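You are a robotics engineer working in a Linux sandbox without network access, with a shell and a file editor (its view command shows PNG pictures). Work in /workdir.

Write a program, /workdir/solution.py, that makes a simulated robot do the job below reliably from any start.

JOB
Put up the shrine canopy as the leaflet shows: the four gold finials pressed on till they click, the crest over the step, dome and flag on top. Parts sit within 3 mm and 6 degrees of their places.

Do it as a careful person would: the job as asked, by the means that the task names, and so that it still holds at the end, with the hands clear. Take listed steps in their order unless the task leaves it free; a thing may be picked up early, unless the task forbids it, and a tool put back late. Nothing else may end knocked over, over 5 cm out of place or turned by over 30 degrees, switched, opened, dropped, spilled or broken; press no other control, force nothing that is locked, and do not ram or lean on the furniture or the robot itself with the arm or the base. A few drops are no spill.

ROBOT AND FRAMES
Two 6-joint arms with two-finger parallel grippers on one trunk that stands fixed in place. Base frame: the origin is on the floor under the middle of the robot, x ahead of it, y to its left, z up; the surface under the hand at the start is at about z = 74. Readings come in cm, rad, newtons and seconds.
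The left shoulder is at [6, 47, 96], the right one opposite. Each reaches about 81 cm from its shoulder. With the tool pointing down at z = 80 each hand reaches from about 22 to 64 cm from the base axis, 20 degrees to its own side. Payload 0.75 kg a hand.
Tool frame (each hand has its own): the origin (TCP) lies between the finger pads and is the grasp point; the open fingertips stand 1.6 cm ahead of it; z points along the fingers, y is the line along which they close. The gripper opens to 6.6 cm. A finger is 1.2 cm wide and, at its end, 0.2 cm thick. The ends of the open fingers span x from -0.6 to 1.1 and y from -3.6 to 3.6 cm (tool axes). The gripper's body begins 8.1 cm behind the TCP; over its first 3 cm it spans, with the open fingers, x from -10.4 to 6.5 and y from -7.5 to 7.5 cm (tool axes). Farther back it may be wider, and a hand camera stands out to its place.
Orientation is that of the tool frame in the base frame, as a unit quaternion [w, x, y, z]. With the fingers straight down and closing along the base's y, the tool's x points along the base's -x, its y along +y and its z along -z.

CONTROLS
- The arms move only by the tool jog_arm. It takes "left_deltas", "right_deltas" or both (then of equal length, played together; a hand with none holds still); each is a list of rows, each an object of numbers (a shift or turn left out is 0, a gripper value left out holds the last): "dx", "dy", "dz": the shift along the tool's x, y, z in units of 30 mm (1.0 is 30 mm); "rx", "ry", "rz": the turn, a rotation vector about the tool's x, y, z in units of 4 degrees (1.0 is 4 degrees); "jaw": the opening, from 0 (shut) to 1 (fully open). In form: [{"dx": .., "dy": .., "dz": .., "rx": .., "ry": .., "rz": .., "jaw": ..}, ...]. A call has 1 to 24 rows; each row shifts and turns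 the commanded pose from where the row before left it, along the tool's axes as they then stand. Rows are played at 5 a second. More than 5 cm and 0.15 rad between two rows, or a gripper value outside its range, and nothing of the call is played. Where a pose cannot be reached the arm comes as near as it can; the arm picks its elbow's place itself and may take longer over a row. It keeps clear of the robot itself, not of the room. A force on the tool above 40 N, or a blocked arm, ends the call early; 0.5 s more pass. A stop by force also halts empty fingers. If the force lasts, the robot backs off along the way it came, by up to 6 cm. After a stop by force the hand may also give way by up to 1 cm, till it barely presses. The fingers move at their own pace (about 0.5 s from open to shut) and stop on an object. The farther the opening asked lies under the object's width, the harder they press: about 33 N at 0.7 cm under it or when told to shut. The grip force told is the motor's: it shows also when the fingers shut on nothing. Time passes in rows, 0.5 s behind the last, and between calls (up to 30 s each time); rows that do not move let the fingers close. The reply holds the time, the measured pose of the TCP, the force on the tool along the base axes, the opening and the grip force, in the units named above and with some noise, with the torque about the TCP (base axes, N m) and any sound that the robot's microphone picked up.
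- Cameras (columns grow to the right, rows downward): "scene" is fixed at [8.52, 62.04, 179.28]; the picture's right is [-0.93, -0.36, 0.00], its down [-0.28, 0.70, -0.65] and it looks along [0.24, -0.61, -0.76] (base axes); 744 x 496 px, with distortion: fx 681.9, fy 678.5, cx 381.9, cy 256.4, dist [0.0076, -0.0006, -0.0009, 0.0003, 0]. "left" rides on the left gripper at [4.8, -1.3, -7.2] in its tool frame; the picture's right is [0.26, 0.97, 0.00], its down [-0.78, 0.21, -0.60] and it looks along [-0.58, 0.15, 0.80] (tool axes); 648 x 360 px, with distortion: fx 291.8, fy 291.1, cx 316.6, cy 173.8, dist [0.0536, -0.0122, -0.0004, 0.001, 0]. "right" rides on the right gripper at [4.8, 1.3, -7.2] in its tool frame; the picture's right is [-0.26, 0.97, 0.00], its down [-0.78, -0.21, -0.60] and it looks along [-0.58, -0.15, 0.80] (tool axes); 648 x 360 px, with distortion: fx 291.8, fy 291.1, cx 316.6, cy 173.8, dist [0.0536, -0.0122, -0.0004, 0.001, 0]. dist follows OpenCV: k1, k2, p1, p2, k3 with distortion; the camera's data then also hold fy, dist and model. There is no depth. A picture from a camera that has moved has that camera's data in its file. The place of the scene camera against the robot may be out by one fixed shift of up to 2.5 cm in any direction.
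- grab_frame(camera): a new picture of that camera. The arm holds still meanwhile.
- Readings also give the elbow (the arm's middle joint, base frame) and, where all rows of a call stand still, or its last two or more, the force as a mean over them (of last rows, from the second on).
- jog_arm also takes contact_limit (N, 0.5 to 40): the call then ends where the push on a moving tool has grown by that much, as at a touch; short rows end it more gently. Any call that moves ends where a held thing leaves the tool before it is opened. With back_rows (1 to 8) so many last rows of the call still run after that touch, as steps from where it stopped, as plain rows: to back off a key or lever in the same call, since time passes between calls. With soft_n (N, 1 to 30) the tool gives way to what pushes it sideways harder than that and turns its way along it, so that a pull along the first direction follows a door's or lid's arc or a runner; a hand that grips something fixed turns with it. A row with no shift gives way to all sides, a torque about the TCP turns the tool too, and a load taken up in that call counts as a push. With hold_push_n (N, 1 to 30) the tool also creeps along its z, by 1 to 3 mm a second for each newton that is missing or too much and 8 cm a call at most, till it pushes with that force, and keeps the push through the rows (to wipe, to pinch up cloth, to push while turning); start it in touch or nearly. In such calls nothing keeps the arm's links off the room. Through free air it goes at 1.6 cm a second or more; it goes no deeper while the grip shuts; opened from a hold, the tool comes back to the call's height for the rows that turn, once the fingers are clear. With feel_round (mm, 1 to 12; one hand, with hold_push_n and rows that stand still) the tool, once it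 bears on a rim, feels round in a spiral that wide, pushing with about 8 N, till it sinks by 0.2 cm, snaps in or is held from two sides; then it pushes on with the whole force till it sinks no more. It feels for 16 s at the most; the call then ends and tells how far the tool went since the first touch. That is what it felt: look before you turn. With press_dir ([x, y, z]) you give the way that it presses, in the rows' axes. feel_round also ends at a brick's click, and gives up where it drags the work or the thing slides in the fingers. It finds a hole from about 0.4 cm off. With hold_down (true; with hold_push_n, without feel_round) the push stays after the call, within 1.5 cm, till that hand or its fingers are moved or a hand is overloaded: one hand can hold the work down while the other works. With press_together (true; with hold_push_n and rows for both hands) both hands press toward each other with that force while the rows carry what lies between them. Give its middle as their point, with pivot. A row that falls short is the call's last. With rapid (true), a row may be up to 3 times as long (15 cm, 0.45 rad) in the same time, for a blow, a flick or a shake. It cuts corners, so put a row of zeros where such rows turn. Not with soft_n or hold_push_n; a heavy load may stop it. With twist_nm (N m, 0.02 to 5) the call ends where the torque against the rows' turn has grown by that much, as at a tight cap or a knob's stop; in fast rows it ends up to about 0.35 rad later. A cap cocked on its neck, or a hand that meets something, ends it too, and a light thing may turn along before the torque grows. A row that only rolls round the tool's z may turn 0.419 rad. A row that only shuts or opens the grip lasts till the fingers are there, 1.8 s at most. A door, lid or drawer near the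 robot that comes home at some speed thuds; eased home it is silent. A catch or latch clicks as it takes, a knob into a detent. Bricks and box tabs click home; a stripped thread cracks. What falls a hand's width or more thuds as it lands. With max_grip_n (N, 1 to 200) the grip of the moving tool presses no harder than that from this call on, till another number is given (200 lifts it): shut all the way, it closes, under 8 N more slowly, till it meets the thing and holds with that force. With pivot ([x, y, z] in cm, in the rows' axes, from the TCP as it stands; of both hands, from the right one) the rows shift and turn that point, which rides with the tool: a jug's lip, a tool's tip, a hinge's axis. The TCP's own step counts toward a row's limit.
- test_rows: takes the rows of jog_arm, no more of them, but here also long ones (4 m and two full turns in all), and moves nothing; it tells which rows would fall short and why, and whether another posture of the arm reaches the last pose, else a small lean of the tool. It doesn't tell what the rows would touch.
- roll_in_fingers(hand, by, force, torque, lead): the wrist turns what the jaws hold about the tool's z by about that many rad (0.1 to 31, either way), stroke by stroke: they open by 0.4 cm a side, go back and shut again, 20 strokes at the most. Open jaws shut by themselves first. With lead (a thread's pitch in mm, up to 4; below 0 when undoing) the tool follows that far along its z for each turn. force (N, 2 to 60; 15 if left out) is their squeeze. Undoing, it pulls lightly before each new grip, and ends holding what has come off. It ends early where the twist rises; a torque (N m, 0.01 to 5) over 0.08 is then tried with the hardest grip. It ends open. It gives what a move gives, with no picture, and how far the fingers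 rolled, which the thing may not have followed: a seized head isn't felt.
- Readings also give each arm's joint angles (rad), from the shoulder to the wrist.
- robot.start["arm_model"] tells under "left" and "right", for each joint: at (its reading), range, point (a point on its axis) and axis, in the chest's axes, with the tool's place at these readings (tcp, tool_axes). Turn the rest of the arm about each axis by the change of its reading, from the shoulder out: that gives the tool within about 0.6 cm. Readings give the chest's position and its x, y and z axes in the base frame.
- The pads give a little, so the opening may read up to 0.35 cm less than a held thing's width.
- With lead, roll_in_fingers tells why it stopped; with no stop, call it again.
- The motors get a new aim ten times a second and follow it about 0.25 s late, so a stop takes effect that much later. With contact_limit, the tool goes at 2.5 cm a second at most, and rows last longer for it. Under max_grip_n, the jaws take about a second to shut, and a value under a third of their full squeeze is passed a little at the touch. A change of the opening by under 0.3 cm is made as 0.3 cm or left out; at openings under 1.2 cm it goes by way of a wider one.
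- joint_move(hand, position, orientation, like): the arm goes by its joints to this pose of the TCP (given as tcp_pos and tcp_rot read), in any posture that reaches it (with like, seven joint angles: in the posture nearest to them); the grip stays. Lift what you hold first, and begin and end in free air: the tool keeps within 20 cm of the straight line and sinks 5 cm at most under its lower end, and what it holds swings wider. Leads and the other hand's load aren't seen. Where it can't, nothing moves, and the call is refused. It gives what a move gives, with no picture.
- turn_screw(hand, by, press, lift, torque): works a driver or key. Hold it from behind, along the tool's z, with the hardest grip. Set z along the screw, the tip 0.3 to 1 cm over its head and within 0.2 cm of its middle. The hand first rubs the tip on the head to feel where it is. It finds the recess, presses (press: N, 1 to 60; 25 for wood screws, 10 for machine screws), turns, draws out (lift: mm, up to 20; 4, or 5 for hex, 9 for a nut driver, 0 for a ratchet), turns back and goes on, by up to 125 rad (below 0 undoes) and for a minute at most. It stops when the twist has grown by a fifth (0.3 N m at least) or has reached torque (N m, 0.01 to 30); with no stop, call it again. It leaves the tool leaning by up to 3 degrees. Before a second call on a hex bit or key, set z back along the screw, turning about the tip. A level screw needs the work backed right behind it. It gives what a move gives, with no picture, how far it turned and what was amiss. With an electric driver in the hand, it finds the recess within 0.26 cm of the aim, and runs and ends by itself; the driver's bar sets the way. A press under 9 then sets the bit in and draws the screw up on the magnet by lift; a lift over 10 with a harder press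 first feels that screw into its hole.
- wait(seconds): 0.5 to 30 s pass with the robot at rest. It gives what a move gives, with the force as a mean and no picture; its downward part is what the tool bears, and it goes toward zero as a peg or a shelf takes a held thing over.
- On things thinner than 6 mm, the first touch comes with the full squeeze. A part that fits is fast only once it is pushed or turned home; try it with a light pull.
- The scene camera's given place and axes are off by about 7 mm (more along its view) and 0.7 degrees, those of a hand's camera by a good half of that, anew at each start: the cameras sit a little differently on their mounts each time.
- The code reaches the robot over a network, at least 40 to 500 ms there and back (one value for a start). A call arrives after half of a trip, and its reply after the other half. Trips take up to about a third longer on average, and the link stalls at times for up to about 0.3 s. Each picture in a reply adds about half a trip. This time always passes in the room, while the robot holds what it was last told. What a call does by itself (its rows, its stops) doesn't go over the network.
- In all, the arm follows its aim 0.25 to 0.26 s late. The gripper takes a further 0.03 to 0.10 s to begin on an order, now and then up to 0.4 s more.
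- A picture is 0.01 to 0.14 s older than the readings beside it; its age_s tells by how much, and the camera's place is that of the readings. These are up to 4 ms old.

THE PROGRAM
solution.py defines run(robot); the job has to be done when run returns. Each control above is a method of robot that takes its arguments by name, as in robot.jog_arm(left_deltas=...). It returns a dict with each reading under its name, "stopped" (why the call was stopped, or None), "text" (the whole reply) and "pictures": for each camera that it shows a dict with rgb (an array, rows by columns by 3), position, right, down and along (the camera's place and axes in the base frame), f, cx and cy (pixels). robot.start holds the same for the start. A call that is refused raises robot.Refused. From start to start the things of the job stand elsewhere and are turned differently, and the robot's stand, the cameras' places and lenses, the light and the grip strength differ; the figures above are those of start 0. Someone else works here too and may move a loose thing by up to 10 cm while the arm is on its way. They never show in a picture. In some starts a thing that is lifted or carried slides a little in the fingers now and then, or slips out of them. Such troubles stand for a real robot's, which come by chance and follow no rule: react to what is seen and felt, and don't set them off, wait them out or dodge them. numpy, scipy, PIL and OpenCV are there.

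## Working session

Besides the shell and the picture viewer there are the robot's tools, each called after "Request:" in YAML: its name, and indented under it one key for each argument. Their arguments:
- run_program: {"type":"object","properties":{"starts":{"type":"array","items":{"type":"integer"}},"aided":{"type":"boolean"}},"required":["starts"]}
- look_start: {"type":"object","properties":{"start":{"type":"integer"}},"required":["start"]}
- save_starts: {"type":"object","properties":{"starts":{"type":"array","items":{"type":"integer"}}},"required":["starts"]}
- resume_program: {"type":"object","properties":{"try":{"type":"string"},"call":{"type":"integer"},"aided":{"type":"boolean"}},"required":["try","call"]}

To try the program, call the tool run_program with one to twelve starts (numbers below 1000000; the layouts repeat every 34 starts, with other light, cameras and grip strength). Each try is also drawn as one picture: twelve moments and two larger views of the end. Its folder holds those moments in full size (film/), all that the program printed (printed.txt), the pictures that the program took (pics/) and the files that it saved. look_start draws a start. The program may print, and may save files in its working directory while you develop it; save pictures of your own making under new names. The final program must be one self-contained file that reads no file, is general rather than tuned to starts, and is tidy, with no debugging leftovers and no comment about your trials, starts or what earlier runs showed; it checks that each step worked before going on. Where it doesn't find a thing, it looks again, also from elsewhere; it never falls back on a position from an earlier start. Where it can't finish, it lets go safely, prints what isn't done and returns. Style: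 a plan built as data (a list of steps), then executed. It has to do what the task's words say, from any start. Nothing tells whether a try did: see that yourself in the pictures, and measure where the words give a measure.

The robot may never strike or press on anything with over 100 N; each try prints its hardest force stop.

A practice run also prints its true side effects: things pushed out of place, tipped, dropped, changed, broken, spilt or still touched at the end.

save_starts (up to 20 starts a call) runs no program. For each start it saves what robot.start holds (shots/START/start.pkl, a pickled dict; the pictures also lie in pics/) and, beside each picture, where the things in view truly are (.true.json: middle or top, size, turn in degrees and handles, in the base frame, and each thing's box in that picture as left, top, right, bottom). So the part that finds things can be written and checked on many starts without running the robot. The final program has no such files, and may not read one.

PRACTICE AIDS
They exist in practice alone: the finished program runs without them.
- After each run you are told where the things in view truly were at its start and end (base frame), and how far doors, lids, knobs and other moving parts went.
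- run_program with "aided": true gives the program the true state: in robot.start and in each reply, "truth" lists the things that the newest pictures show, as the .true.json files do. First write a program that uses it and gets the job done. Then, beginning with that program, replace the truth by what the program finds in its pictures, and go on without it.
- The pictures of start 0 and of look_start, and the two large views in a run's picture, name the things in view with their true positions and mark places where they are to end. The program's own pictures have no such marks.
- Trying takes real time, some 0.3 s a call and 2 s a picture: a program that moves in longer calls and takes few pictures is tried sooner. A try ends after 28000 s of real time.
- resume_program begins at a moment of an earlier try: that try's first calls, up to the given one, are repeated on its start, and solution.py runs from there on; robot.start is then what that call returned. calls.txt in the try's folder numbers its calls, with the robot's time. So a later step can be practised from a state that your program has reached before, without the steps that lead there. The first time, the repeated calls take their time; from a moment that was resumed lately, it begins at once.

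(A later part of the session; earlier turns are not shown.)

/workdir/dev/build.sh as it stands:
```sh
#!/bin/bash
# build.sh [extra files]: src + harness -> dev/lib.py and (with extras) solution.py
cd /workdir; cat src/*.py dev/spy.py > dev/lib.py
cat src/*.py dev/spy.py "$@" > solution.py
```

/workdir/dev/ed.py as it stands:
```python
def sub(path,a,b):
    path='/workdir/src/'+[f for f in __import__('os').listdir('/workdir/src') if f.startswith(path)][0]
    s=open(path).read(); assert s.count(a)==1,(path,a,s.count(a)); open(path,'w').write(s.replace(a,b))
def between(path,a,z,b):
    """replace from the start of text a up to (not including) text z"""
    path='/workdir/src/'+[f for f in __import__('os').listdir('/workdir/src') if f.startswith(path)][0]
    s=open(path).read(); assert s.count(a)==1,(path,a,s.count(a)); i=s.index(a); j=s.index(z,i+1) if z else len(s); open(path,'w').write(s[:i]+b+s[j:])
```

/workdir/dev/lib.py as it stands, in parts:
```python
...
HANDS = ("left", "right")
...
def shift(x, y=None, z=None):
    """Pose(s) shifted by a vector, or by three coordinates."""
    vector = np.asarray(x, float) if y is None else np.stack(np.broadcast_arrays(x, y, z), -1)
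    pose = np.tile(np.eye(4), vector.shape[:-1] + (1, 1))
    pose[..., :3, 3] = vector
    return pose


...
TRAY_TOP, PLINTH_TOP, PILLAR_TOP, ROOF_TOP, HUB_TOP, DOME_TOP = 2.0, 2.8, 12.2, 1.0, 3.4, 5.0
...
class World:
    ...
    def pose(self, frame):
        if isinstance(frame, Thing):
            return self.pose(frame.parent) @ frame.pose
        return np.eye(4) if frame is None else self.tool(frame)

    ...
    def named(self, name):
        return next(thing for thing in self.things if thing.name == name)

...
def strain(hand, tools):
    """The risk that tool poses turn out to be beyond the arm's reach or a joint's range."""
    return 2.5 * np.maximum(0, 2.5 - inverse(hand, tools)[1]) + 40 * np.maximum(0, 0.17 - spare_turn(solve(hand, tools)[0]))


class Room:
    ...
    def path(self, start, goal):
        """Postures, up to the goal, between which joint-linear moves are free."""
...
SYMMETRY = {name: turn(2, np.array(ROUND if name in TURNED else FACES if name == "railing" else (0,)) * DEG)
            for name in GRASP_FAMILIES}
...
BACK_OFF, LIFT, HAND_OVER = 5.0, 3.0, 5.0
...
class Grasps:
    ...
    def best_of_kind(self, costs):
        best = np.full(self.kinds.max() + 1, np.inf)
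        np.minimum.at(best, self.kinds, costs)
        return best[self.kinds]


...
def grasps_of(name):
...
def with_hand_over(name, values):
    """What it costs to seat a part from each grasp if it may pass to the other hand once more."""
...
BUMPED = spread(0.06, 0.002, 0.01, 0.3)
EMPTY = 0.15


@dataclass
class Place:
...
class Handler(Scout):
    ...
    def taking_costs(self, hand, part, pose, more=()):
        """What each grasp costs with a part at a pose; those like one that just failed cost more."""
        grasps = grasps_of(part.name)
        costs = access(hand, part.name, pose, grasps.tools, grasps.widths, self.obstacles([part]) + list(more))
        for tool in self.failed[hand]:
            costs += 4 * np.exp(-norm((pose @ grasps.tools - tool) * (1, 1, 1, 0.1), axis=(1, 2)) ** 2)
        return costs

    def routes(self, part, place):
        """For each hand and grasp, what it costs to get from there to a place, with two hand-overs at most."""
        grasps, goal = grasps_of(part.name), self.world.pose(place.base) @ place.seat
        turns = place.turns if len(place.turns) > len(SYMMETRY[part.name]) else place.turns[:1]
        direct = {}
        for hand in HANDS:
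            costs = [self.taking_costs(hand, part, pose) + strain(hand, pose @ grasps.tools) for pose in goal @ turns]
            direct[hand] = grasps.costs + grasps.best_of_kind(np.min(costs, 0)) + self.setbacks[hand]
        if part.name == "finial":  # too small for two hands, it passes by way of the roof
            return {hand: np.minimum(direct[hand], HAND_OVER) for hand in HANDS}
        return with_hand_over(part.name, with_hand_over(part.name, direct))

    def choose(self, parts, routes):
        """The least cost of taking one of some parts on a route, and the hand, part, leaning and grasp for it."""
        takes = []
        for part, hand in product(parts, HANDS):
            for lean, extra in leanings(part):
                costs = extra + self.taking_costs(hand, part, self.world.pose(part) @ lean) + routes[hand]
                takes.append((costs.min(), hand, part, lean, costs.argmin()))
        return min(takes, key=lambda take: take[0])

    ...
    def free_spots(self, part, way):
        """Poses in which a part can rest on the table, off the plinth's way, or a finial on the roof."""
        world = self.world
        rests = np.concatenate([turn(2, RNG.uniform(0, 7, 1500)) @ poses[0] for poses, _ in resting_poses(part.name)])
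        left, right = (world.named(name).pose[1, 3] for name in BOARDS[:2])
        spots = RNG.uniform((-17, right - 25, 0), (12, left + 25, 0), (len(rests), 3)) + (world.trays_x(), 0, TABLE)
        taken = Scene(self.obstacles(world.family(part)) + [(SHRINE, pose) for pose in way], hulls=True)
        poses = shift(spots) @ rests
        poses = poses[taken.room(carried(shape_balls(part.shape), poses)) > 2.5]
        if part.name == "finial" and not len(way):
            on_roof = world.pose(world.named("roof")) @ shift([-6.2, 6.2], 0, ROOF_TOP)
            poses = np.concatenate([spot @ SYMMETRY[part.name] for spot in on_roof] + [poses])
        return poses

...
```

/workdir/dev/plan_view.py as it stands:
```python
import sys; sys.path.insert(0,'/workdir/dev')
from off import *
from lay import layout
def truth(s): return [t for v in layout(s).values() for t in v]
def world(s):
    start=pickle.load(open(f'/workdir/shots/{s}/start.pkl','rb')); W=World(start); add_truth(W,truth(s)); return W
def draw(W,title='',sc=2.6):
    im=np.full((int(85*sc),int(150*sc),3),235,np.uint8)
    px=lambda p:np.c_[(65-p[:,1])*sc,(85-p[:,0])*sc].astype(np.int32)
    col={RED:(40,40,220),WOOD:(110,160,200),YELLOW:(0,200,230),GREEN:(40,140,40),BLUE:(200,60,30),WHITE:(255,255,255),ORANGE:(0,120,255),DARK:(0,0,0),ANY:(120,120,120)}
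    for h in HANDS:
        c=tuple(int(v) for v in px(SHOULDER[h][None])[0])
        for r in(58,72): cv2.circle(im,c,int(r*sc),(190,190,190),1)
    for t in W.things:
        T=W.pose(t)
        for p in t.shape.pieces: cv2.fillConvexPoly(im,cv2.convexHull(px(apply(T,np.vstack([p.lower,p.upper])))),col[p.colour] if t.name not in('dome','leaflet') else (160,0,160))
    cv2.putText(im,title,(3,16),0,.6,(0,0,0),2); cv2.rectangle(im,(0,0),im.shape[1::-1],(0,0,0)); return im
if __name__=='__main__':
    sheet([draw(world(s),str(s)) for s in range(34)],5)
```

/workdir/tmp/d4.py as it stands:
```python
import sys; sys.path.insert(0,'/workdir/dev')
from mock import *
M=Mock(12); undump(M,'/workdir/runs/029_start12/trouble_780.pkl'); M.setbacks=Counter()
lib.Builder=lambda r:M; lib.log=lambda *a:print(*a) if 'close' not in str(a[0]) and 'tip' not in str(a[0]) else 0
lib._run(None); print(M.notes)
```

```bash
cd /workdir && cat > tmp/e5.py <<'EOF'
import sys; sys.path.insert(0,'/workdir/dev')
from ed import *
between('80','    def routes(self','    def choose(self','''    def placing_costs(self, hand, part, poses):
        """What it costs, for each grasp, to leave a part in the best of some poses."""
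        grasps = grasps_of(part.name)
        costs = [self.taking_costs(hand, part, pose) + strain(hand, pose @ grasps.tools) for pose in poses]
        return grasps.costs + grasps.best_of_kind(np.min(costs, 0))

    def routes(self, part, place):
        """For each hand and grasp, what it costs to get from there to a place, with two hand-overs at most."""
        base = self.world.pose(place.base)
        turns = place.turns if len(place.turns) > len(SYMMETRY[part.name]) else place.turns[:1]
        direct = {hand: self.placing_costs(hand, part, base @ place.seat @ turns) + self.setbacks[hand] for hand in HANDS}
        if part.name == "finial":
            return {hand: np.minimum(direct[hand], self.placing_costs(hand, part, base @ RELAY) + HAND_OVER - 1) for hand in HANDS}
        return with_hand_over(part.name, with_hand_over(part.name, direct))

''')
sub('80','''EMPTY = 0.15
''','''EMPTY = 0.15
# A finial is too small for two hands; it passes from one to the other by way of these spots on the roof.
RELAY = shift([-6.2, 6.2], 0, ROOF_TOP)
''')
sub('80','''            on_roof = world.pose(world.named("roof")) @ shift([-6.2, 6.2], 0, ROOF_TOP)
            poses = np.concatenate([spot @ SYMMETRY[part.name] for spot in on_roof] + [poses])
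''','''            poses = np.concatenate([world.pose(world.named("roof")) @ spot @ SYMMETRY[part.name] for spot in RELAY] + [poses])
''')
EOF
python3 tmp/e5.py; bash dev/build.sh; FAST=1 python3 tmp/d4.py 2>&1 | cut -c1-150 | tail -30 > tmp/mA.txt &  V=finial,spot FAST=1 OMP_NUM_THREADS=1 python3 dev/mock.py 24 31 32 13 5; wait; cat tmp/mA.txt
```

```text
finial left 35 cost 5.4 15.0 [-0.16 -0.09  2.03]
   spots 936 120 [0.18 0.26 0.33 0.36 0.4 ]
   spot costs [1.56 1.7  2.34 5.14 5.34 5.41 5.54 5.63 6.21 6.74]
finial right 171 cost 1.1 15.0 [ 0.16 -0.09  2.03]
finial left 73 cost 2.8 45.0 [-0.25 -0.43  1.84]
finial left 18 cost 1.9 15.0 [-0.17 -0.05  2.03]
finial left 359 cost 1.6 15.0 [-0.13  0.13  2.03]
24 cpu 69 98 doR0 DRAW-pl scL45 raL45 > raL16 piR45 piL15 piL45 piL15 roR0 fiL15 x DOWN fiR15 fiL45 fiL15 fiL15 crR0 doR0 flR100 > OK
finial left 35 cost 5.4 15.0 [-0.16 -0.09  2.03]
   spots 908 131 [0.23 0.38 0.43 0.45 0.48]
   spot costs [1.61 1.7  2.35 5.28 5.36 5.46 5.54 5.63 5.66 5.79]
finial right 171 cost 1.1 15.0 [ 0.16 -0.09  2.03]
finial left 56 cost 2.8 45.0 [-0.35 -0.35  1.84]
finial left 86 cost 2.0 15.0 [-0.05 -0.17  2.03]
finial left 359 cost 1.7 15.0 [-0.13  0.13  2.03]
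31 cpu 16 97 doR0 DRAW-pl scL45 raL45 > raL16 piL60 piL15 piL45 piL15 roR0 fiL15 x DOWN fiR15 fiL45 fiL15 fiL15 crR0 doR0 flR90 > OK
finial left 52 cost 5.8 15.0 [-0.13 -0.13  2.03]
   spots 918 153 [0.17 0.21 0.28 0.31 0.36]
   spot costs [2.05 2.4  5.5  5.62 5.71 5.84 5.92 6.   6.13 7.43]
finial right 188 cost 1.1 15.0 [ 0.17 -0.05  2.03]
finial left 39 cost 3.2 45.0 [-0.43 -0.25  1.84]
finial left 3 cost 2.2 30.0 [-0.35  0.    1.96]
finial left 52 cost 1.3 15.0 [-0.13 -0.13  2.03]
32 cpu 14 103 doR0 DRAW-pl scL45 raL45 > raL16 piL15 > piL30 piL45 piL30 roR0 fiL15 x DOWN fiR15 fiL45 fiL30 fiL15 crR0 doR0 flR100 > OK
   spots 683 115 [0.11 0.11 0.12 0.13 0.14]
   spot costs [5.81 5.85 5.98 6.04 6.12 6.77 7.42 8.1  8.12 8.2 ]
finial right 190 cost 4.7 30.0 [ 0.34 -0.09  1.96]
finial left 90 cost 2.8 45.0 [-0.13 -0.48  1.84]
finial left 52 cost 1.9 15.0 [-0.13 -0.13  2.03]
finial left 68 cost 1.1 0.0 [0.   0.   2.05]
13 cpu 13 90 flR90 DOWN DRAW-pl scL30 raR16 raL30 piR45 piL15 piL45 piL15 roR0 fiR30 fiL45 fiL15 fiL0 crR0 doR0 flR100 > OK
finial left 295 cost 4.2 45.0 [0.13 0.48 1.84]
finial left 56 cost 2.9 45.0 [-0.35 -0.35  1.84]
finial left 18 cost 1.6 15.0 [-0.17 -0.05  2.03]
finial left 359 cost 1.6 15.0 [-0.13  0.13  2.03]
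5 cpu 16 88 doR0 DRAW-pl scL30 raR16 raL30 piR45 piL15 piL30 piL15 roR0 fiL45 fiL45 fiL15 fiL15 crR0 doR0 flR100 > OK
finial left 20 cost 6.3 30.0 [-0.34 -0.09  1.96]
   spots 1017 79 [0.69 0.82 0.84 0.87 0.89]
   spot costs [1.91 2.21 6.24 6.53 6.61 6.65 6.78 6.83 7.01 7.58]
finial right 154 cost 0.8 15.0 [ 0.13 -0.13  2.03]
   seated [-0.  0.  0.  0. -0.  0.] 0/0 []
finial left 379 cost 4.0 45.0 [-0.43  0.25  1.84]
front right finial: the finial does not go in
!! TROUBLE the finial does not go in | fit bring run
front right finial: the finial does not go in
!! TROUBLE the finial does not go in | fit bring run
front right finial: the finial does not go in
!! TROUBLE the finial does not go in | fit bring run
front right finial: the finial does not go in
!! TROUBLE the finial does not go in | fit bring run
front right finial: the finial does not go in
!! TROUBLE the finial does not go in | fit bring run
front right finial: the finial does not go in
!! TROUBLE the finial does not go in | fit bring run
   spots 1033 74 [1.17 1.54 1.63 1.68 1.76]
   spot costs [1.22 1.5  1.64 1.68 1.7  1.76 1.82 1.9  2.14 2.74]
Not done: front right finial, press the front right finial home, back left finial, press the back left finial home, front left finial, press the front
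['fiL30', 'x', 'DOWN', 'fiR15', 'fiL45', 'DOWN']
```

```bash
cd /workdir && sed -i "s/ and 'tip' not in str(a\[0\])//" tmp/d4.py && FAST=1 python3 tmp/d4.py 2>&1 | cut -c1-150 | sed -n 8,24p
```

```text
   tip [ 1.08 -0.14 -0.99] rot [-2.19 -0.35 -4.33] [-0.1, -0.1, 0.4] 0/0 0/0 []
   seated [-0.  0.  0.  0. -0.  0.] 0/0 []
finial left 379 cost 4.0 45.0 [-0.43  0.25  1.84]
   tip [-0.05 -0.97  3.84] rot [-3.06 -0.21  0.4 ] [0.2, -0.2, -0.4] 0/0 0/0 []
   tip [-0.03 -0.96  2.03] rot [-3.05 -0.22  0.48] [0.2, -0.2, -0.4] 0/0 0/0 []
   tip [ 0.14 -0.7   0.44] rot [-14.95  -1.32   3.68] [0.2, -0.2, -0.4] 0/0 0/0 []
   tip [-0.03 -0.96  2.03] rot [-3.05 -0.22  0.48] [0.2, -0.2, -0.4] 0/0 0/0 []
   tip [ 0.14 -0.7   0.44] rot [-14.95  -1.31   3.68] [0.2, -0.2, -0.4] 0/0 0/0 []
   tip [ 0.26 -1.38  2.76] rot [-17.9   -1.57   4.61] [0.2, -0.2, -0.4] 0/0 0/0 []
   tip [-0.03 -0.96  2.03] rot [-3.05 -0.22  0.48] [0.2, -0.2, -0.4] 0/0 0/0 []
   tip [ 0.14 -0.7   0.44] rot [-14.95  -1.31   3.68] [0.2, -0.2, -0.4] 0/0 0/0 []
   tip [-0.03 -0.96  2.03] rot [-3.05 -0.22  0.48] [0.2, -0.2, -0.4] 0/0 0/0 []
   tip [ 0.14 -0.7   0.44] rot [-14.95  -1.31   3.68] [0.2, -0.2, -0.4] 0/0 0/0 []
   tip [ 0.26 -1.38  2.76] rot [-17.9   -1.57   4.61] [0.2, -0.2, -0.4] 0/0 0/0 []
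   tip [-0.03 -0.96  2.03] rot [-3.05 -0.22  0.48] [0.2, -0.2, -0.4] 0/0 0/0 []
   tip [ 0.14 -0.7   0.44] rot [-14.95  -1.31   3.68] [0.2, -0.2, -0.4] 0/0 0/0 []
   tip [-0.03 -0.96  2.03] rot [-3.05 -0.22  0.48] [0.2, -0.2, -0.4] 0/0 0/0 []
```

```bash
cd /workdir && bash dev/build.sh && cp -r src tmp/src_030
```

```text
(no output)
```

Request:
run_program:
  starts: [2,8,12,15,16,17,19,20,23,24,31,32]
  aided: true

```text
start 2: the program ran to its end; ended at 1327 s after 942 calls; force stops 0; side effects: none; picture: runs/030_start2/film.png
truly, at the start (base frame, cm): canopy plinth middle [50.5, -2.8, 75.4], turned -93.0 degrees; pillar middle [56.8, 34.5, 82.4], turned -93.0 degrees; pillar middle [56.5, 28.9, 82.4], turned -93.0 degrees; pillar middle [56.3, 23.3, 82.4], turned -93.0 degrees; pillar middle [56.1, 17.7, 82.4], turned -93.0 degrees; back screen middle [63.4, 25.8, 80.7], turned -93.0 degrees; side railing middle [49.2, 32.4, 77.2], turned -93.0 degrees; side railing middle [48.7, 20.4, 77.2], turned -93.0 degrees; canopy roof middle [58.4, -33.2, 77.7], turned -98.0 degrees; dome middle [31.9, -24.7, 76.5], turned -171.0 degrees; saffron flag middle [34.3, -11.2, 74.4], turned -55.0 degrees; crest middle [43.1, -37.6, 77.6], turned -98.0 degrees; gold finial middle [42.3, 35.1, 77.7], turned -93.0 degrees; gold finial middle [42.1, 29.5, 77.7], turned -93.0 degrees; gold finial middle [41.8, 23.9, 77.7], turned -93.0 degrees; gold finial middle [41.6, 18.3, 77.7], turned -93.0 degrees
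truly, at the end (base frame, cm): canopy plinth middle [41.4, 0.4, 75.4], turned -91.0 degrees; pillar middle [36.4, -6.9, 83.2], turned -153.0 degrees; pillar middle [36.6, 8.0, 83.2], turned -107.0 degrees; pillar middle [48.2, -7.1, 83.2], turned 178.0 degrees; back screen middle [48.2, 0.3, 81.5], turned -91.0 degrees; side railing middle [42.2, -6.9, 78.0], turned -1.0 degrees; canopy roof middle [42.4, 0.4, 90.7], turned -91.0 degrees; dome middle [42.5, 0.4, 94.3], turned -173.0 degrees; saffron flag middle [42.4, -1.0, 99.4], turned -92.0 degrees; crest middle [35.7, 0.6, 91.6], turned -92.0 degrees; gold finial middle [36.4, -6.9, 91.7], turned 39.0 degrees; gold finial middle [48.2, -7.1, 91.7], turned 44.0 degrees; gold finial middle [36.6, 8.0, 91.7], turned -105.0 degrees; gold finial middle [48.4, 7.7, 91.7], turned -62.0 degrees
back screen: the screen is not where it was
right railing: the railing is not where it was
The shrine canopy is up.

start 8: the program ran to its end; ended at 1358 s after 1001 calls; force stops 0; side effects: none; picture: runs/030_start8/film.png
truly, at the start (base frame, cm): canopy plinth middle [56.0, -8.6, 75.4], turned -88.0 degrees; pillar middle [56.6, 26.7, 82.4], turned -96.0 degrees; pillar middle [56.1, 21.1, 82.4], turned -96.0 degrees; pillar middle [55.5, 15.6, 82.4], turned -96.0 degrees; pillar middle [54.9, 10.0, 82.4], turned -96.0 degrees; back screen middle [62.7, 17.7, 80.7], turned -96.0 degrees; side railing middle [48.9, 25.1, 77.2], turned -96.0 degrees; side railing middle [47.7, 13.1, 77.2], turned -96.0 degrees; canopy roof middle [55.8, -37.9, 77.7], turned -93.0 degrees; dome middle [35.7, -7.8, 77.1], turned -102.0 degrees; saffron flag middle [39.6, -19.6, 74.4], turned 109.0 degrees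; crest middle [41.1, -43.9, 77.6], turned -93.0 degrees; gold finial middle [42.2, 28.2, 77.7], turned -96.0 degrees; gold finial middle [41.6, 22.6, 77.7], turned -96.0 degrees; gold finial middle [41.1, 17.0, 77.7], turned -96.0 degrees; gold finial middle [40.5, 11.4, 77.7], turned -96.0 degrees
truly, at the end (base frame, cm): canopy plinth middle [39.6, -4.2, 75.4], turned -90.0 degrees; pillar middle [46.4, 3.1, 83.2], turned -118.0 degrees; pillar middle [34.6, -11.6, 83.2], turned -134.0 degrees; pillar middle [34.6, 3.1, 83.2], turned -121.0 degrees; pillar middle [46.3, -11.7, 83.2], turned -151.0 degrees; back screen middle [46.4, -4.3, 81.5], turned -90.0 degrees; side railing middle [40.4, -11.6, 78.0], turned 180.0 degrees; side railing middle [40.5, 3.2, 78.0], turned 180.0 degrees; canopy roof middle [40.5, -4.3, 90.7], turned -90.0 degrees; dome middle [40.4, -4.3, 94.3], turned -124.0 degrees; saffron flag middle [40.3, -5.7, 99.4], turned -90.0 degrees; crest middle [33.6, -4.3, 91.6], turned -91.0 degrees; gold finial middle [46.3, -11.7, 91.7], turned 59.0 degrees; gold finial middle [34.6, -11.6, 91.7], turned -5.0 degrees; gold finial middle [34.6, 3.1, 91.7], turned -105.0 degrees; gold finial middle [46.4, 3.1, 91.7], turned -90.0 degrees
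back screen: the screen is not where it was
The shrine canopy is up.

start 12: the program ran to its end; ended at 1676 s after 1356 calls; force stops 0; side effects: none; picture: runs/030_start12/film.png
truly, at the start (base frame, cm): canopy plinth middle [57.5, -18.3, 75.4], turned -103.0 degrees; pillar middle [62.2, 17.3, 82.4], turned -99.0 degrees; pillar middle [61.3, 11.8, 82.4], turned -99.0 degrees; pillar middle [60.4, 6.3, 82.4], turned -99.0 degrees; pillar middle [59.5, 0.7, 82.4], turned -99.0 degrees; back screen middle [67.8, 7.9, 80.7], turned -99.0 degrees; side railing middle [54.4, 16.2, 77.2], turned -99.0 degrees; side railing middle [52.5, 4.3, 77.2], turned -99.0 degrees; canopy roof middle [63.4, -47.1, 77.7], turned -88.0 degrees; dome middle [40.4, -25.4, 77.1], turned 162.0 degrees; saffron flag middle [38.6, -52.7, 74.4], turned 32.0 degrees; crest middle [49.1, -54.1, 77.6], turned -88.0 degrees; gold finial middle [47.9, 19.6, 77.7], turned -99.0 degrees; gold finial middle [47.0, 14.1, 77.7], turned -99.0 degrees; gold finial middle [46.1, 8.6, 77.7], turned -99.0 degrees; gold finial middle [45.2, 3.1, 77.7], turned -99.0 degrees
truly, at the end (base frame, cm): canopy plinth middle [42.1, -9.5, 75.4], turned -91.0 degrees; pillar middle [49.1, -2.3, 83.2], turned -121.0 degrees; pillar middle [36.9, -16.8, 83.2], turned -88.0 degrees; pillar middle [37.2, -2.0, 83.2], turned -121.0 degrees; pillar middle [48.8, -17.1, 83.2], turned -31.0 degrees; back screen middle [48.9, -9.7, 81.5], turned -91.0 degrees; side railing middle [42.9, -16.9, 78.0], turned 179.0 degrees; side railing middle [43.1, -2.1, 78.0], turned -1.0 degrees; canopy roof middle [43.0, -9.6, 90.7], turned -91.0 degrees; dome middle [43.1, -9.6, 94.3],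 turned 164.0 degrees; saffron flag middle [43.0, -11.0, 99.4], turned -92.0 degrees; crest middle [36.3, -9.5, 91.6], turned -91.0 degrees; gold finial middle [36.9, -16.8, 91.7], turned -30.0 degrees; gold finial middle [37.2, -2.0, 91.7], turned -120.0 degrees; gold finial middle [49.1, -2.3, 91.7], turned -136.0 degrees; gold finial middle [48.8, -17.1, 91.7], turned -92.0 degrees
put the tray back: the railing is not where it was
flag: the flag does not sit in its place
flag: the flag does not sit in its place
flag: the flag does not sit in its place
flag: the flag does not sit in its place
The shrine canopy is up.

start 15: the program ran to its end; ended at 1184 s after 914 calls; force stops 0; side effects: none; picture: runs/030_start15/film.png
truly, at the start (base frame, cm): canopy plinth middle [54.8, -5.0, 75.4], turned -87.0 degrees; pillar middle [55.0, 31.2, 82.4], turned -82.0 degrees; pillar middle [55.8, 25.7, 82.4], turned -82.0 degrees; pillar middle [56.7, 20.1, 82.4], turned -82.0 degrees; pillar middle [57.5, 14.6, 82.4], turned -82.0 degrees; back screen middle [63.2, 23.9, 80.7], turned -82.0 degrees; side railing middle [48.0, 27.7, 77.2], turned -82.0 degrees; side railing middle [49.7, 15.9, 77.2], turned -82.0 degrees; canopy roof middle [58.7, -37.9, 77.7], turned -95.0 degrees; dome middle [57.8, -19.6, 77.1], turned -180.0 degrees; saffron flag middle [38.7, -18.0, 74.4], turned 163.0 degrees; crest middle [43.6, -43.2, 77.6], turned -95.0 degrees; gold finial middle [40.7, 29.1, 77.7], turned -82.0 degrees; gold finial middle [41.5, 23.6, 77.7], turned -82.0 degrees; gold finial middle [42.3, 18.0, 77.7], turned -82.0 degrees; gold finial middle [43.1, 12.5, 77.7], turned -82.0 degrees
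truly, at the end (base frame, cm): canopy plinth middle [41.4, -3.0, 75.4], turned -92.0 degrees; pillar middle [36.2, -10.4, 83.2], turned -119.0 degrees; pillar middle [48.1, -10.7, 83.2], turned -152.0 degrees; back screen middle [48.2, -3.2, 81.5], turned -91.0 degrees; side railing middle [42.1, -10.4, 78.0], turned 179.0 degrees; canopy roof middle [42.3, -3.1, 90.7], turned -91.0 degrees; dome middle [42.3, -3.1, 94.3], turned 140.0 degrees; saffron flag middle [42.3, -4.4, 99.4], turned -91.0 degrees; crest middle [35.5, -3.1, 91.6], turned -91.0 degrees; gold finial middle [48.1, -10.7, 91.7], turned 60.0 degrees; gold finial middle [48.4, 4.1, 91.7], turned -92.0 degrees; gold finial middle [36.2, -10.4, 91.7], turned -47.0 degrees; roof board middle [53.7, -37.4, 75.0], turned -95.0 degrees
get the dome out of the way: the dome is not where it was
The shrine canopy is up.

start 16: the program ran to its end; ended at 1383 s after 906 calls; force stops 0; side effects: none; picture: runs/030_start16/film.png
truly, at the start (base frame, cm): canopy plinth middle [50.0, -3.1, 75.4], turned -88.0 degrees; pillar middle [51.8, 34.6, 82.4], turned -90.0 degrees; pillar middle [51.8, 29.0, 82.4], turned -90.0 degrees; pillar middle [51.8, 23.4, 82.4], turned -90.0 degrees; pillar middle [51.8, 17.8, 82.4], turned -90.0 degrees; back screen middle [58.8, 26.2, 80.7], turned -90.0 degrees; side railing middle [44.3, 32.2, 77.2], turned -90.0 degrees; side railing middle [44.3, 20.2, 77.2], turned -90.0 degrees; canopy roof middle [49.7, -31.5, 77.7], turned -80.0 degrees; dome middle [32.5, -5.9, 77.1], turned -28.0 degrees; saffron flag middle [31.6, -17.3, 74.4], turned -41.0 degrees; crest middle [36.5, -40.4, 77.6], turned -80.0 degrees; gold finial middle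 [37.3, 34.7, 77.7], turned -90.0 degrees; gold finial middle [37.3, 29.1, 77.7], turned -90.0 degrees; gold finial middle [37.3, 23.5, 77.7], turned -90.0 degrees; gold finial middle [37.3, 17.9, 77.7], turned -90.0 degrees
truly, at the end (base frame, cm): canopy plinth middle [35.1, -2.3, 75.4], turned -88.0 degrees; pillar middle [42.1, -9.5, 83.2], turned -158.0 degrees; pillar middle [30.4, -9.9, 83.2], turned -146.0 degrees; pillar middle [29.8, 4.8, 83.2], turned -119.0 degrees; side railing middle [36.3, -9.6, 78.0], turned 3.0 degrees; canopy roof middle [35.9, -2.4, 90.7], turned -87.0 degrees; dome middle [35.9, -2.3, 94.3], turned -50.0 degrees; saffron flag middle [36.0, -3.7, 99.4], turned -86.0 degrees; crest middle [29.1, -2.7, 91.6], turned -87.0 degrees; gold finial middle [42.1, -9.4, 91.7], turned 63.0 degrees; gold finial middle [30.4, -10.0, 91.7], turned 17.0 degrees; gold finial middle [29.8, 4.8, 91.7], turned -116.0 degrees; gold finial middle [41.6, 5.3, 91.7], turned -72.0 degrees; roof board middle [44.7, -32.3, 75.0], turned -80.0 degrees; pillar board middle [47.7, 26.3, 75.3], turned -90.0 degrees
The shrine canopy is up.

start 17: the program ran to its end; ended at 1398 s after 977 calls; force stops 0; side effects: none; picture: runs/030_start17/film.png
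truly, at the start (base frame, cm): canopy plinth middle [45.2, -19.8, 75.4], turned -102.0 degrees; pillar middle [47.7, 14.5, 82.4], turned -95.0 degrees; pillar middle [47.3, 8.9, 82.4], turned -95.0 degrees; pillar middle [46.8, 3.3, 82.4], turned -95.0 degrees; pillar middle [46.3, -2.3, 82.4], turned -95.0 degrees; back screen middle [54.0, 5.5, 80.7], turned -95.0 degrees; side railing middle [40.1, 12.7, 77.2], turned -95.0 degrees; side railing middle [39.1, 0.7, 77.2], turned -95.0 degrees; canopy roof middle [47.0, -51.5, 77.7], turned -90.0 degrees; dome middle [28.6, -17.0, 77.1], turned -17.0 degrees; saffron flag middle [31.1, -71.8, 74.4], turned 155.0 degrees; crest middle [32.5, -58.1, 77.6], turned -90.0 degrees; gold finial middle [33.3, 15.7, 77.7], turned -95.0 degrees; gold finial middle [32.8, 10.1, 77.7], turned -95.0 degrees; gold finial middle [32.3, 4.5, 77.7], turned -95.0 degrees; gold finial middle [31.9, -1.1, 77.7], turned -95.0 degrees
truly, at the end (base frame, cm): canopy plinth middle [32.5, -16.8, 75.4], turned -90.0 degrees; pillar middle [27.6, -9.3, 83.2], turned -120.0 degrees; pillar middle [39.3, -24.2, 83.2], turned -90.0 degrees; back screen middle [39.3, -16.7, 81.5], turned -90.0 degrees; side railing middle [33.5, -9.4, 78.0], turned 0.0 degrees; side railing middle [33.4, -24.2, 78.0], turned -180.0 degrees; canopy roof middle [33.5, -16.8, 90.7], turned -91.0 degrees; dome middle [33.6, -16.8, 94.3], turned -21.0 degrees; saffron flag middle [33.6, -18.2, 99.4], turned -90.0 degrees; crest middle [26.7, -16.6, 91.6], turned -90.0 degrees; gold finial middle [27.6, -9.3, 91.7], turned -164.0 degrees; gold finial middle [39.4, -9.4, 91.7], turned -120.0 degrees; gold finial middle [39.3, -24.2, 91.7], turned -136.0 degrees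; gold finial middle [27.5, -24.1, 91.7], turned 180.0 degrees; roof board middle [42.0, -51.5, 75.0], turned -90.0 degrees
left railing: the railing is not where it was
The shrine canopy is up.

start 19: the program ran to its end; ended at 1054 s after 911 calls; force stops 0; side effects: none; picture: runs/030_start19/film.png
truly, at the start (base frame, cm): canopy plinth middle [44.4, -11.8, 75.4], turned -98.0 degrees; pillar middle [47.5, 24.7, 82.4], turned -93.0 degrees; pillar middle [47.2, 19.1, 82.4], turned -93.0 degrees; pillar middle [46.9, 13.5, 82.4], turned -93.0 degrees; pillar middle [46.6, 7.9, 82.4], turned -93.0 degrees; back screen middle [54.1, 15.9, 80.7], turned -93.0 degrees; side railing middle [39.9, 22.7, 77.2], turned -93.0 degrees; side railing middle [39.3, 10.7, 77.2], turned -93.0 degrees; canopy roof middle [44.7, -45.1, 77.7], turned -93.0 degrees; dome middle [28.8, -23.7, 77.1], turned 27.0 degrees; saffron flag middle [51.9, -28.2, 74.4], turned -98.0 degrees; crest middle [29.8, -50.9, 77.6], turned -93.0 degrees; gold finial middle [33.1, 25.5, 77.7], turned -93.0 degrees; gold finial middle [32.8, 19.9, 77.7], turned -93.0 degrees; gold finial middle [32.4, 14.3, 77.7], turned -93.0 degrees; gold finial middle [32.1, 8.7, 77.7], turned -93.0 degrees
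truly, at the end (base frame, cm): canopy plinth middle [31.7, -6.7, 75.4], turned -91.0 degrees; pillar middle [38.3, -14.2, 83.2], turned 164.0 degrees; back screen middle [38.5, -6.9, 81.5], turned -91.0 degrees; side railing middle [32.5, -14.1, 78.0], turned 179.0 degrees; canopy roof middle [32.6, -6.7, 90.7], turned -91.0 degrees; dome middle [32.6, -6.6, 94.3], turned 35.0 degrees; saffron flag middle [32.6, -8.0, 99.4], turned -91.0 degrees; crest middle [25.9, -6.4, 91.6], turned -91.0 degrees; gold finial middle [38.3, -14.2, 91.7], turned 28.0 degrees; gold finial middle [26.9, 0.8, 91.7], turned -106.0 degrees; gold finial middle [38.7, 0.6, 91.7], turned -135.0 degrees; gold finial middle [26.5, -13.9, 91.7], turned -61.0 degrees; roof board middle [39.7, -44.8, 75.0], turned -93.0 degrees
left railing: the railing is not where it was
The shrine canopy is up.

start 20: the program ran to its end; ended at 1299 s after 905 calls; force stops 0; side effects: none; picture: runs/030_start20/film.png
truly, at the start (base frame, cm): canopy plinth middle [49.3, -10.4, 75.4], turned -76.0 degrees; pillar middle [56.9, 28.1, 82.4], turned -91.0 degrees; pillar middle [56.8, 22.5, 82.4], turned -91.0 degrees; pillar middle [56.8, 16.9, 82.4], turned -91.0 degrees; pillar middle [56.7, 11.3, 82.4], turned -91.0 degrees; back screen middle [63.8, 19.7, 80.7], turned -91.0 degrees; side railing middle [49.3, 25.8, 77.2], turned -91.0 degrees; side railing middle [49.2, 13.8, 77.2], turned -91.0 degrees; canopy roof middle [58.6, -39.1, 77.7], turned -89.0 degrees; dome middle [34.6, -29.5, 77.1], turned 48.0 degrees; saffron flag middle [65.2, -16.5, 74.4], turned -165.0 degrees; crest middle [44.3, -46.0, 77.6], turned -89.0 degrees; gold finial middle [42.4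, 28.3, 77.7], turned -91.0 degrees; gold finial middle [42.3, 22.7, 77.7], turned -91.0 degrees; gold finial middle [42.3, 17.1, 77.7], turned -91.0 degrees; gold finial middle [42.2, 11.5, 77.7], turned -91.0 degrees
truly, at the end (base frame, cm): canopy plinth middle [41.5, -3.7, 75.4], turned -90.0 degrees; pillar middle [48.4, 3.7, 83.2], turned -119.0 degrees; pillar middle [36.4, -11.0, 83.2], turned -121.0 degrees; pillar middle [36.6, 3.7, 83.2], turned -123.0 degrees; pillar middle [48.2, -11.2, 83.2], turned -150.0 degrees; back screen middle [48.2, -3.8, 81.5], turned -90.0 degrees; side railing middle [42.4, -11.1, 78.0], turned 180.0 degrees; side railing middle [42.5, 3.7, 78.0], turned 179.0 degrees; canopy roof middle [42.4, -3.6, 90.7], turned -91.0 degrees; dome middle [42.4, -3.7, 94.3], turned 33.0 degrees; saffron flag middle [42.3, -5.1, 99.4], turned -92.0 degrees; crest middle [35.6, -3.5, 91.6], turned -91.0 degrees; gold finial middle [48.2, -11.2, 91.7], turned 29.0 degrees; gold finial middle [36.6, 3.7, 91.7], turned -136.0 degrees; gold finial middle [48.4, 3.7, 91.7], turned -105.0 degrees; gold finial middle [36.4, -11.0, 91.7], turned -59.0 degrees
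flag: the flag does not sit in its place
The shrine canopy is up.

start 23: the program ran to its end; ended at 2282 s after 1635 calls; force stops 1, the hardest at 40 N; side effects: none; picture: runs/030_start23/film.png
truly, at the start (base frame, cm): canopy plinth middle [50.0, -31.4, 75.4], turned -78.0 degrees; pillar middle [52.0, 9.1, 82.4], turned -88.0 degrees; pillar middle [52.2, 3.5, 82.4], turned -88.0 degrees; pillar middle [52.4, -2.1, 82.4], turned -88.0 degrees; pillar middle [52.6, -7.7, 82.4], turned -88.0 degrees; back screen middle [59.3, 0.9, 80.7], turned -88.0 degrees; side railing middle [44.6, 6.4, 77.2], turned -88.0 degrees; side railing middle [45.0, -5.6, 77.2], turned -88.0 degrees; canopy roof middle [51.4, -57.0, 77.7], turned -89.0 degrees; dome middle [33.0, -31.6, 77.1], turned 11.0 degrees; saffron flag middle [30.2, -40.7, 74.4], turned -165.0 degrees; crest middle [37.1, -63.9, 77.6], turned -89.0 degrees; gold finial middle [37.5, 8.5, 77.7], turned -88.0 degrees; gold finial middle [37.7, 2.9, 77.7], turned -88.0 degrees; gold finial middle [37.9, -2.7, 77.7], turned -88.0 degrees; gold finial middle [38.1, -8.3, 77.7], turned -88.0 degrees
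truly, at the end (base frame, cm): canopy plinth middle [35.2, -23.9, 75.4], turned -89.0 degrees; pillar middle [30.1, -16.6, 83.2], turned 150.0 degrees; pillar middle [30.3, -31.4, 83.2], turned 136.0 degrees; pillar middle [42.1, -31.2, 83.2], turned -104.0 degrees; back screen middle [42.0, -23.7, 81.5], turned -89.0 degrees; side railing middle [36.0, -16.4, 78.0], turned -180.0 degrees; side railing middle [36.2, -31.3, 78.0], turned -179.0 degrees; canopy roof middle [36.1, -24.0, 90.7], turned -89.0 degrees; dome middle [36.2, -23.9, 94.3], turned 8.0 degrees; saffron flag middle [36.2, -25.3, 99.4], turned -88.0 degrees; crest middle [29.3, -24.1, 91.6], turned -90.0 degrees; gold finial middle [30.1, -16.6, 91.7], turned -74.0 degrees; gold finial middle [41.9, -16.4, 91.7], turned -103.0 degrees; gold finial middle [30.3, -31.4, 91.7], turned -105.0 degrees; gold finial middle [42.1, -31.2, 91.7], turned -119.0 degrees; roof board middle [46.4, -57.1, 75.0], turned -89.0 degrees
back screen: the screen is not where it was
back left pillar: stopped (left hand): the force on the tool passed its limit at 40 N (the readings are from after the stop); the commanded pose is now the measured one
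flag: the flag is not where it was
flag: found no grasp in which the flag can be seated
flag: found no grasp in which the flag can be seated
flag: the flag is not where it was
The shrine canopy is up.

start 24: the program ran to its end; ended at 1191 s after 994 calls; force stops 0; side effects: none; picture: runs/030_start24/film.png
truly, at the start (base frame, cm): canopy plinth middle [51.0, -12.0, 75.4], turned -61.0 degrees; pillar middle [51.6, 24.4, 82.4], turned -92.0 degrees; pillar middle [51.4, 18.8, 82.4], turned -92.0 degrees; pillar middle [51.2, 13.2, 82.4], turned -92.0 degrees; pillar middle [50.9, 7.6, 82.4], turned -92.0 degrees; back screen middle [58.3, 15.7, 80.7], turned -92.0 degrees; side railing middle [44.1, 22.3, 77.2], turned -92.0 degrees; side railing middle [43.5, 10.3, 77.2], turned -92.0 degrees; canopy roof middle [53.3, -43.9, 77.7], turned -78.0 degrees; dome middle [33.0, -16.1, 77.1], turned 128.0 degrees; saffron flag middle [31.3, -52.3, 74.4], turned -69.0 degrees; crest middle [40.6, -53.5, 77.6], turned -78.0 degrees; gold finial middle [37.2, 25.0, 77.7], turned -92.0 degrees; gold finial middle [36.9, 19.4, 77.7], turned -92.0 degrees; gold finial middle [36.7, 13.8, 77.7], turned -92.0 degrees; gold finial middle [36.4, 8.2, 77.7], turned -92.0 degrees
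truly, at the end (base frame, cm): canopy plinth middle [35.5, -7.2, 75.4], turned -89.0 degrees; pillar middle [42.1, 0.3, 83.2], turned -117.0 degrees; pillar middle [30.7, -14.8, 83.2], turned -29.0 degrees; pillar middle [30.3, 0.0, 83.2], turned -119.0 degrees; pillar middle [42.5, -14.5, 83.2], turned 149.0 degrees; back screen middle [42.3, -7.1, 81.5], turned -89.0 degrees; side railing middle [36.6, -14.6, 78.0], turned -179.0 degrees; side railing middle [36.2, 0.2, 78.0], turned 2.0 degrees; canopy roof middle [36.4, -7.3, 90.7], turned -88.0 degrees; dome middle [36.4, -7.3, 94.3], turned 8.0 degrees; saffron flag middle [36.4, -8.6, 99.5], turned -90.0 degrees; crest middle [29.6, -7.5, 91.6], turned -88.0 degrees; gold finial middle [30.7, -14.8, 91.7], turned -149.0 degrees; gold finial middle [42.1, 0.3, 91.7], turned -73.0 degrees; gold finial middle [42.5, -14.5, 91.7], turned -103.0 degrees; gold finial middle [30.3, 0.0, 91.7], turned 50.0 degrees
roof: the plinth is not where it was
dome: stopped in row 9 (right hand): the held thing left the tool; the commanded pose is now the measured one
The shrine canopy is up.

start 31: the program ran to its end; ended at 1063 s after 954 calls; force stops 0; side effects: none; picture: runs/030_start31/film.png
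truly, at the start (base frame, cm): canopy plinth middle [47.5, -14.9, 75.4], turned -87.0 degrees; pillar middle [50.7, 26.5, 82.4], turned -83.0 degrees; pillar middle [51.5, 20.9, 82.4], turned -83.0 degrees; pillar middle [52.2, 15.4, 82.4], turned -83.0 degrees; pillar middle [52.9, 9.8, 82.4], turned -83.0 degrees; back screen middle [58.8, 19.0, 80.7], turned -83.0 degrees; side railing middle [43.6, 23.1, 77.2], turned -83.0 degrees; side railing middle [45.1, 11.2, 77.2], turned -83.0 degrees; canopy roof middle [54.0, -42.6, 77.7], turned -97.0 degrees; dome middle [30.8, -22.6, 77.1], turned 126.0 degrees; saffron flag middle [27.1, -42.0, 74.4], turned 101.0 degrees; crest middle [38.8, -47.4, 77.6], turned -97.0 degrees; gold finial middle [36.4, 24.6, 77.7], turned -83.0 degrees; gold finial middle [37.1, 19.1, 77.7], turned -83.0 degrees; gold finial middle [37.8, 13.5, 77.7], turned -83.0 degrees; gold finial middle [38.5, 8.0, 77.7], turned -83.0 degrees
truly, at the end (base frame, cm): canopy plinth middle [36.4, -7.8, 75.4], turned -90.0 degrees; pillar middle [31.4, -0.4, 83.2], turned -123.0 degrees; pillar middle [31.4, -15.2, 83.2], turned 149.0 degrees; pillar middle [43.3, -15.2, 83.2], turned 165.0 degrees; back screen middle [43.2, -7.7, 81.5], turned -90.0 degrees; side railing middle [37.3, -15.2, 78.0], turned 180.0 degrees; canopy roof middle [37.3, -7.9, 90.7], turned -90.0 degrees; dome middle [37.3, -7.9, 94.3], turned 113.0 degrees; saffron flag middle [37.2, -9.3, 99.4], turned -93.0 degrees; crest middle [30.5, -8.0, 91.6], turned -90.0 degrees; gold finial middle [31.4, -15.3, 91.7], turned -119.0 degrees; gold finial middle [43.2, -0.4, 91.7], turned -118.0 degrees; gold finial middle [43.3, -15.2, 91.7], turned -103.0 degrees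; roof board middle [49.0, -42.0, 75.0], turned -97.0 degrees
The shrine canopy is up.

start 32: the program ran to its end; ended at 1215 s after 1169 calls; force stops 3, the hardest at 40 N; side effects: makhar screen is still touched; picture: runs/030_start32/film.png
truly, at the start (base frame, cm): canopy plinth middle [55.6, -11.7, 75.4], turned -98.0 degrees; pillar middle [55.4, 25.0, 82.4], turned -82.0 degrees; pillar middle [56.1, 19.5, 82.4], turned -82.0 degrees; pillar middle [56.9, 13.9, 82.4], turned -82.0 degrees; pillar middle [57.7, 8.4, 82.4], turned -82.0 degrees; back screen middle [63.5, 17.7, 80.7], turned -82.0 degrees; side railing middle [48.3, 21.6, 77.2], turned -82.0 degrees; side railing middle [49.9, 9.7, 77.2], turned -82.0 degrees; canopy roof middle [53.7, -45.7, 77.7], turned -95.0 degrees; dome middle [37.0, -8.0, 77.1], turned 162.0 degrees; saffron flag middle [56.0, -26.3, 74.4], turned -105.0 degrees; crest middle [38.7, -51.1, 77.6], turned -95.0 degrees; gold finial middle [41.0, 23.0, 77.7], turned -82.0 degrees; gold finial middle [41.8, 17.5, 77.7], turned -82.0 degrees; gold finial middle [42.6, 11.9, 77.7], turned -82.0 degrees; gold finial middle [43.3, 6.4, 77.7], turned -82.0 degrees
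truly, at the end (base frame, cm): canopy plinth middle [40.9, -9.8, 75.4], turned 93.0 degrees; pillar middle [55.3, 24.8, 82.4], turned -81.0 degrees; pillar middle [56.1, 19.3, 82.4], turned -81.0 degrees; pillar middle [57.0, 13.8, 82.4], turned -81.0 degrees; pillar middle [57.8, 8.2, 82.4], turned -81.0 degrees; back screen middle [45.7, -9.8, 85.1], turned -87.0 degrees; side railing middle [50.0, 9.5, 77.2], turned -82.0 degrees; canopy roof middle [53.7, -45.7, 77.7], turned -95.0 degrees; dome middle [40.1, -36.6, 77.9], turned 43.0 degrees; saffron flag middle [49.2, -66.0, 74.4], turned -109.0 degrees; crest middle [38.7, -51.1, 77.6], turned -95.0 degrees; gold finial middle [42.6, 11.6, 77.7], turned -81.0 degrees; gold finial middle [43.5, 6.0, 77.7], turned -88.0 degrees; pillar board middle [52.6, 15.9, 75.3], turned -81.0 degrees; roof board middle [48.8, -45.3, 75.0], turned -95.0 degrees; shrine canopy leaflet middle [83.1, -14.4, 87.3], turned -85.0 degrees
draw the plinth within reach: the plinth is not where it was
draw the plinth within reach: the plinth is not where it was
draw the plinth within reach: the plinth is not where it was
draw the plinth within reach: the right arm cannot follow a straight line there
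back screen: the screen does not go in
back screen: the screen does not go in
back screen: the screen does not go in
back screen: the screen does not go in
back screen: the screen does not go in
back screen: the screen does not go in
Not done: back screen, put the tray back, right railing, left railing, back right pillar, back left pillar, front right pillar, front left pillar, roof, back right finial, press the back right finial home, front right finial, press the front right finial home, back left finial, press the back left finial home, front left finial, press the front left finial home, crest, dome, flag, look the shrine over
```

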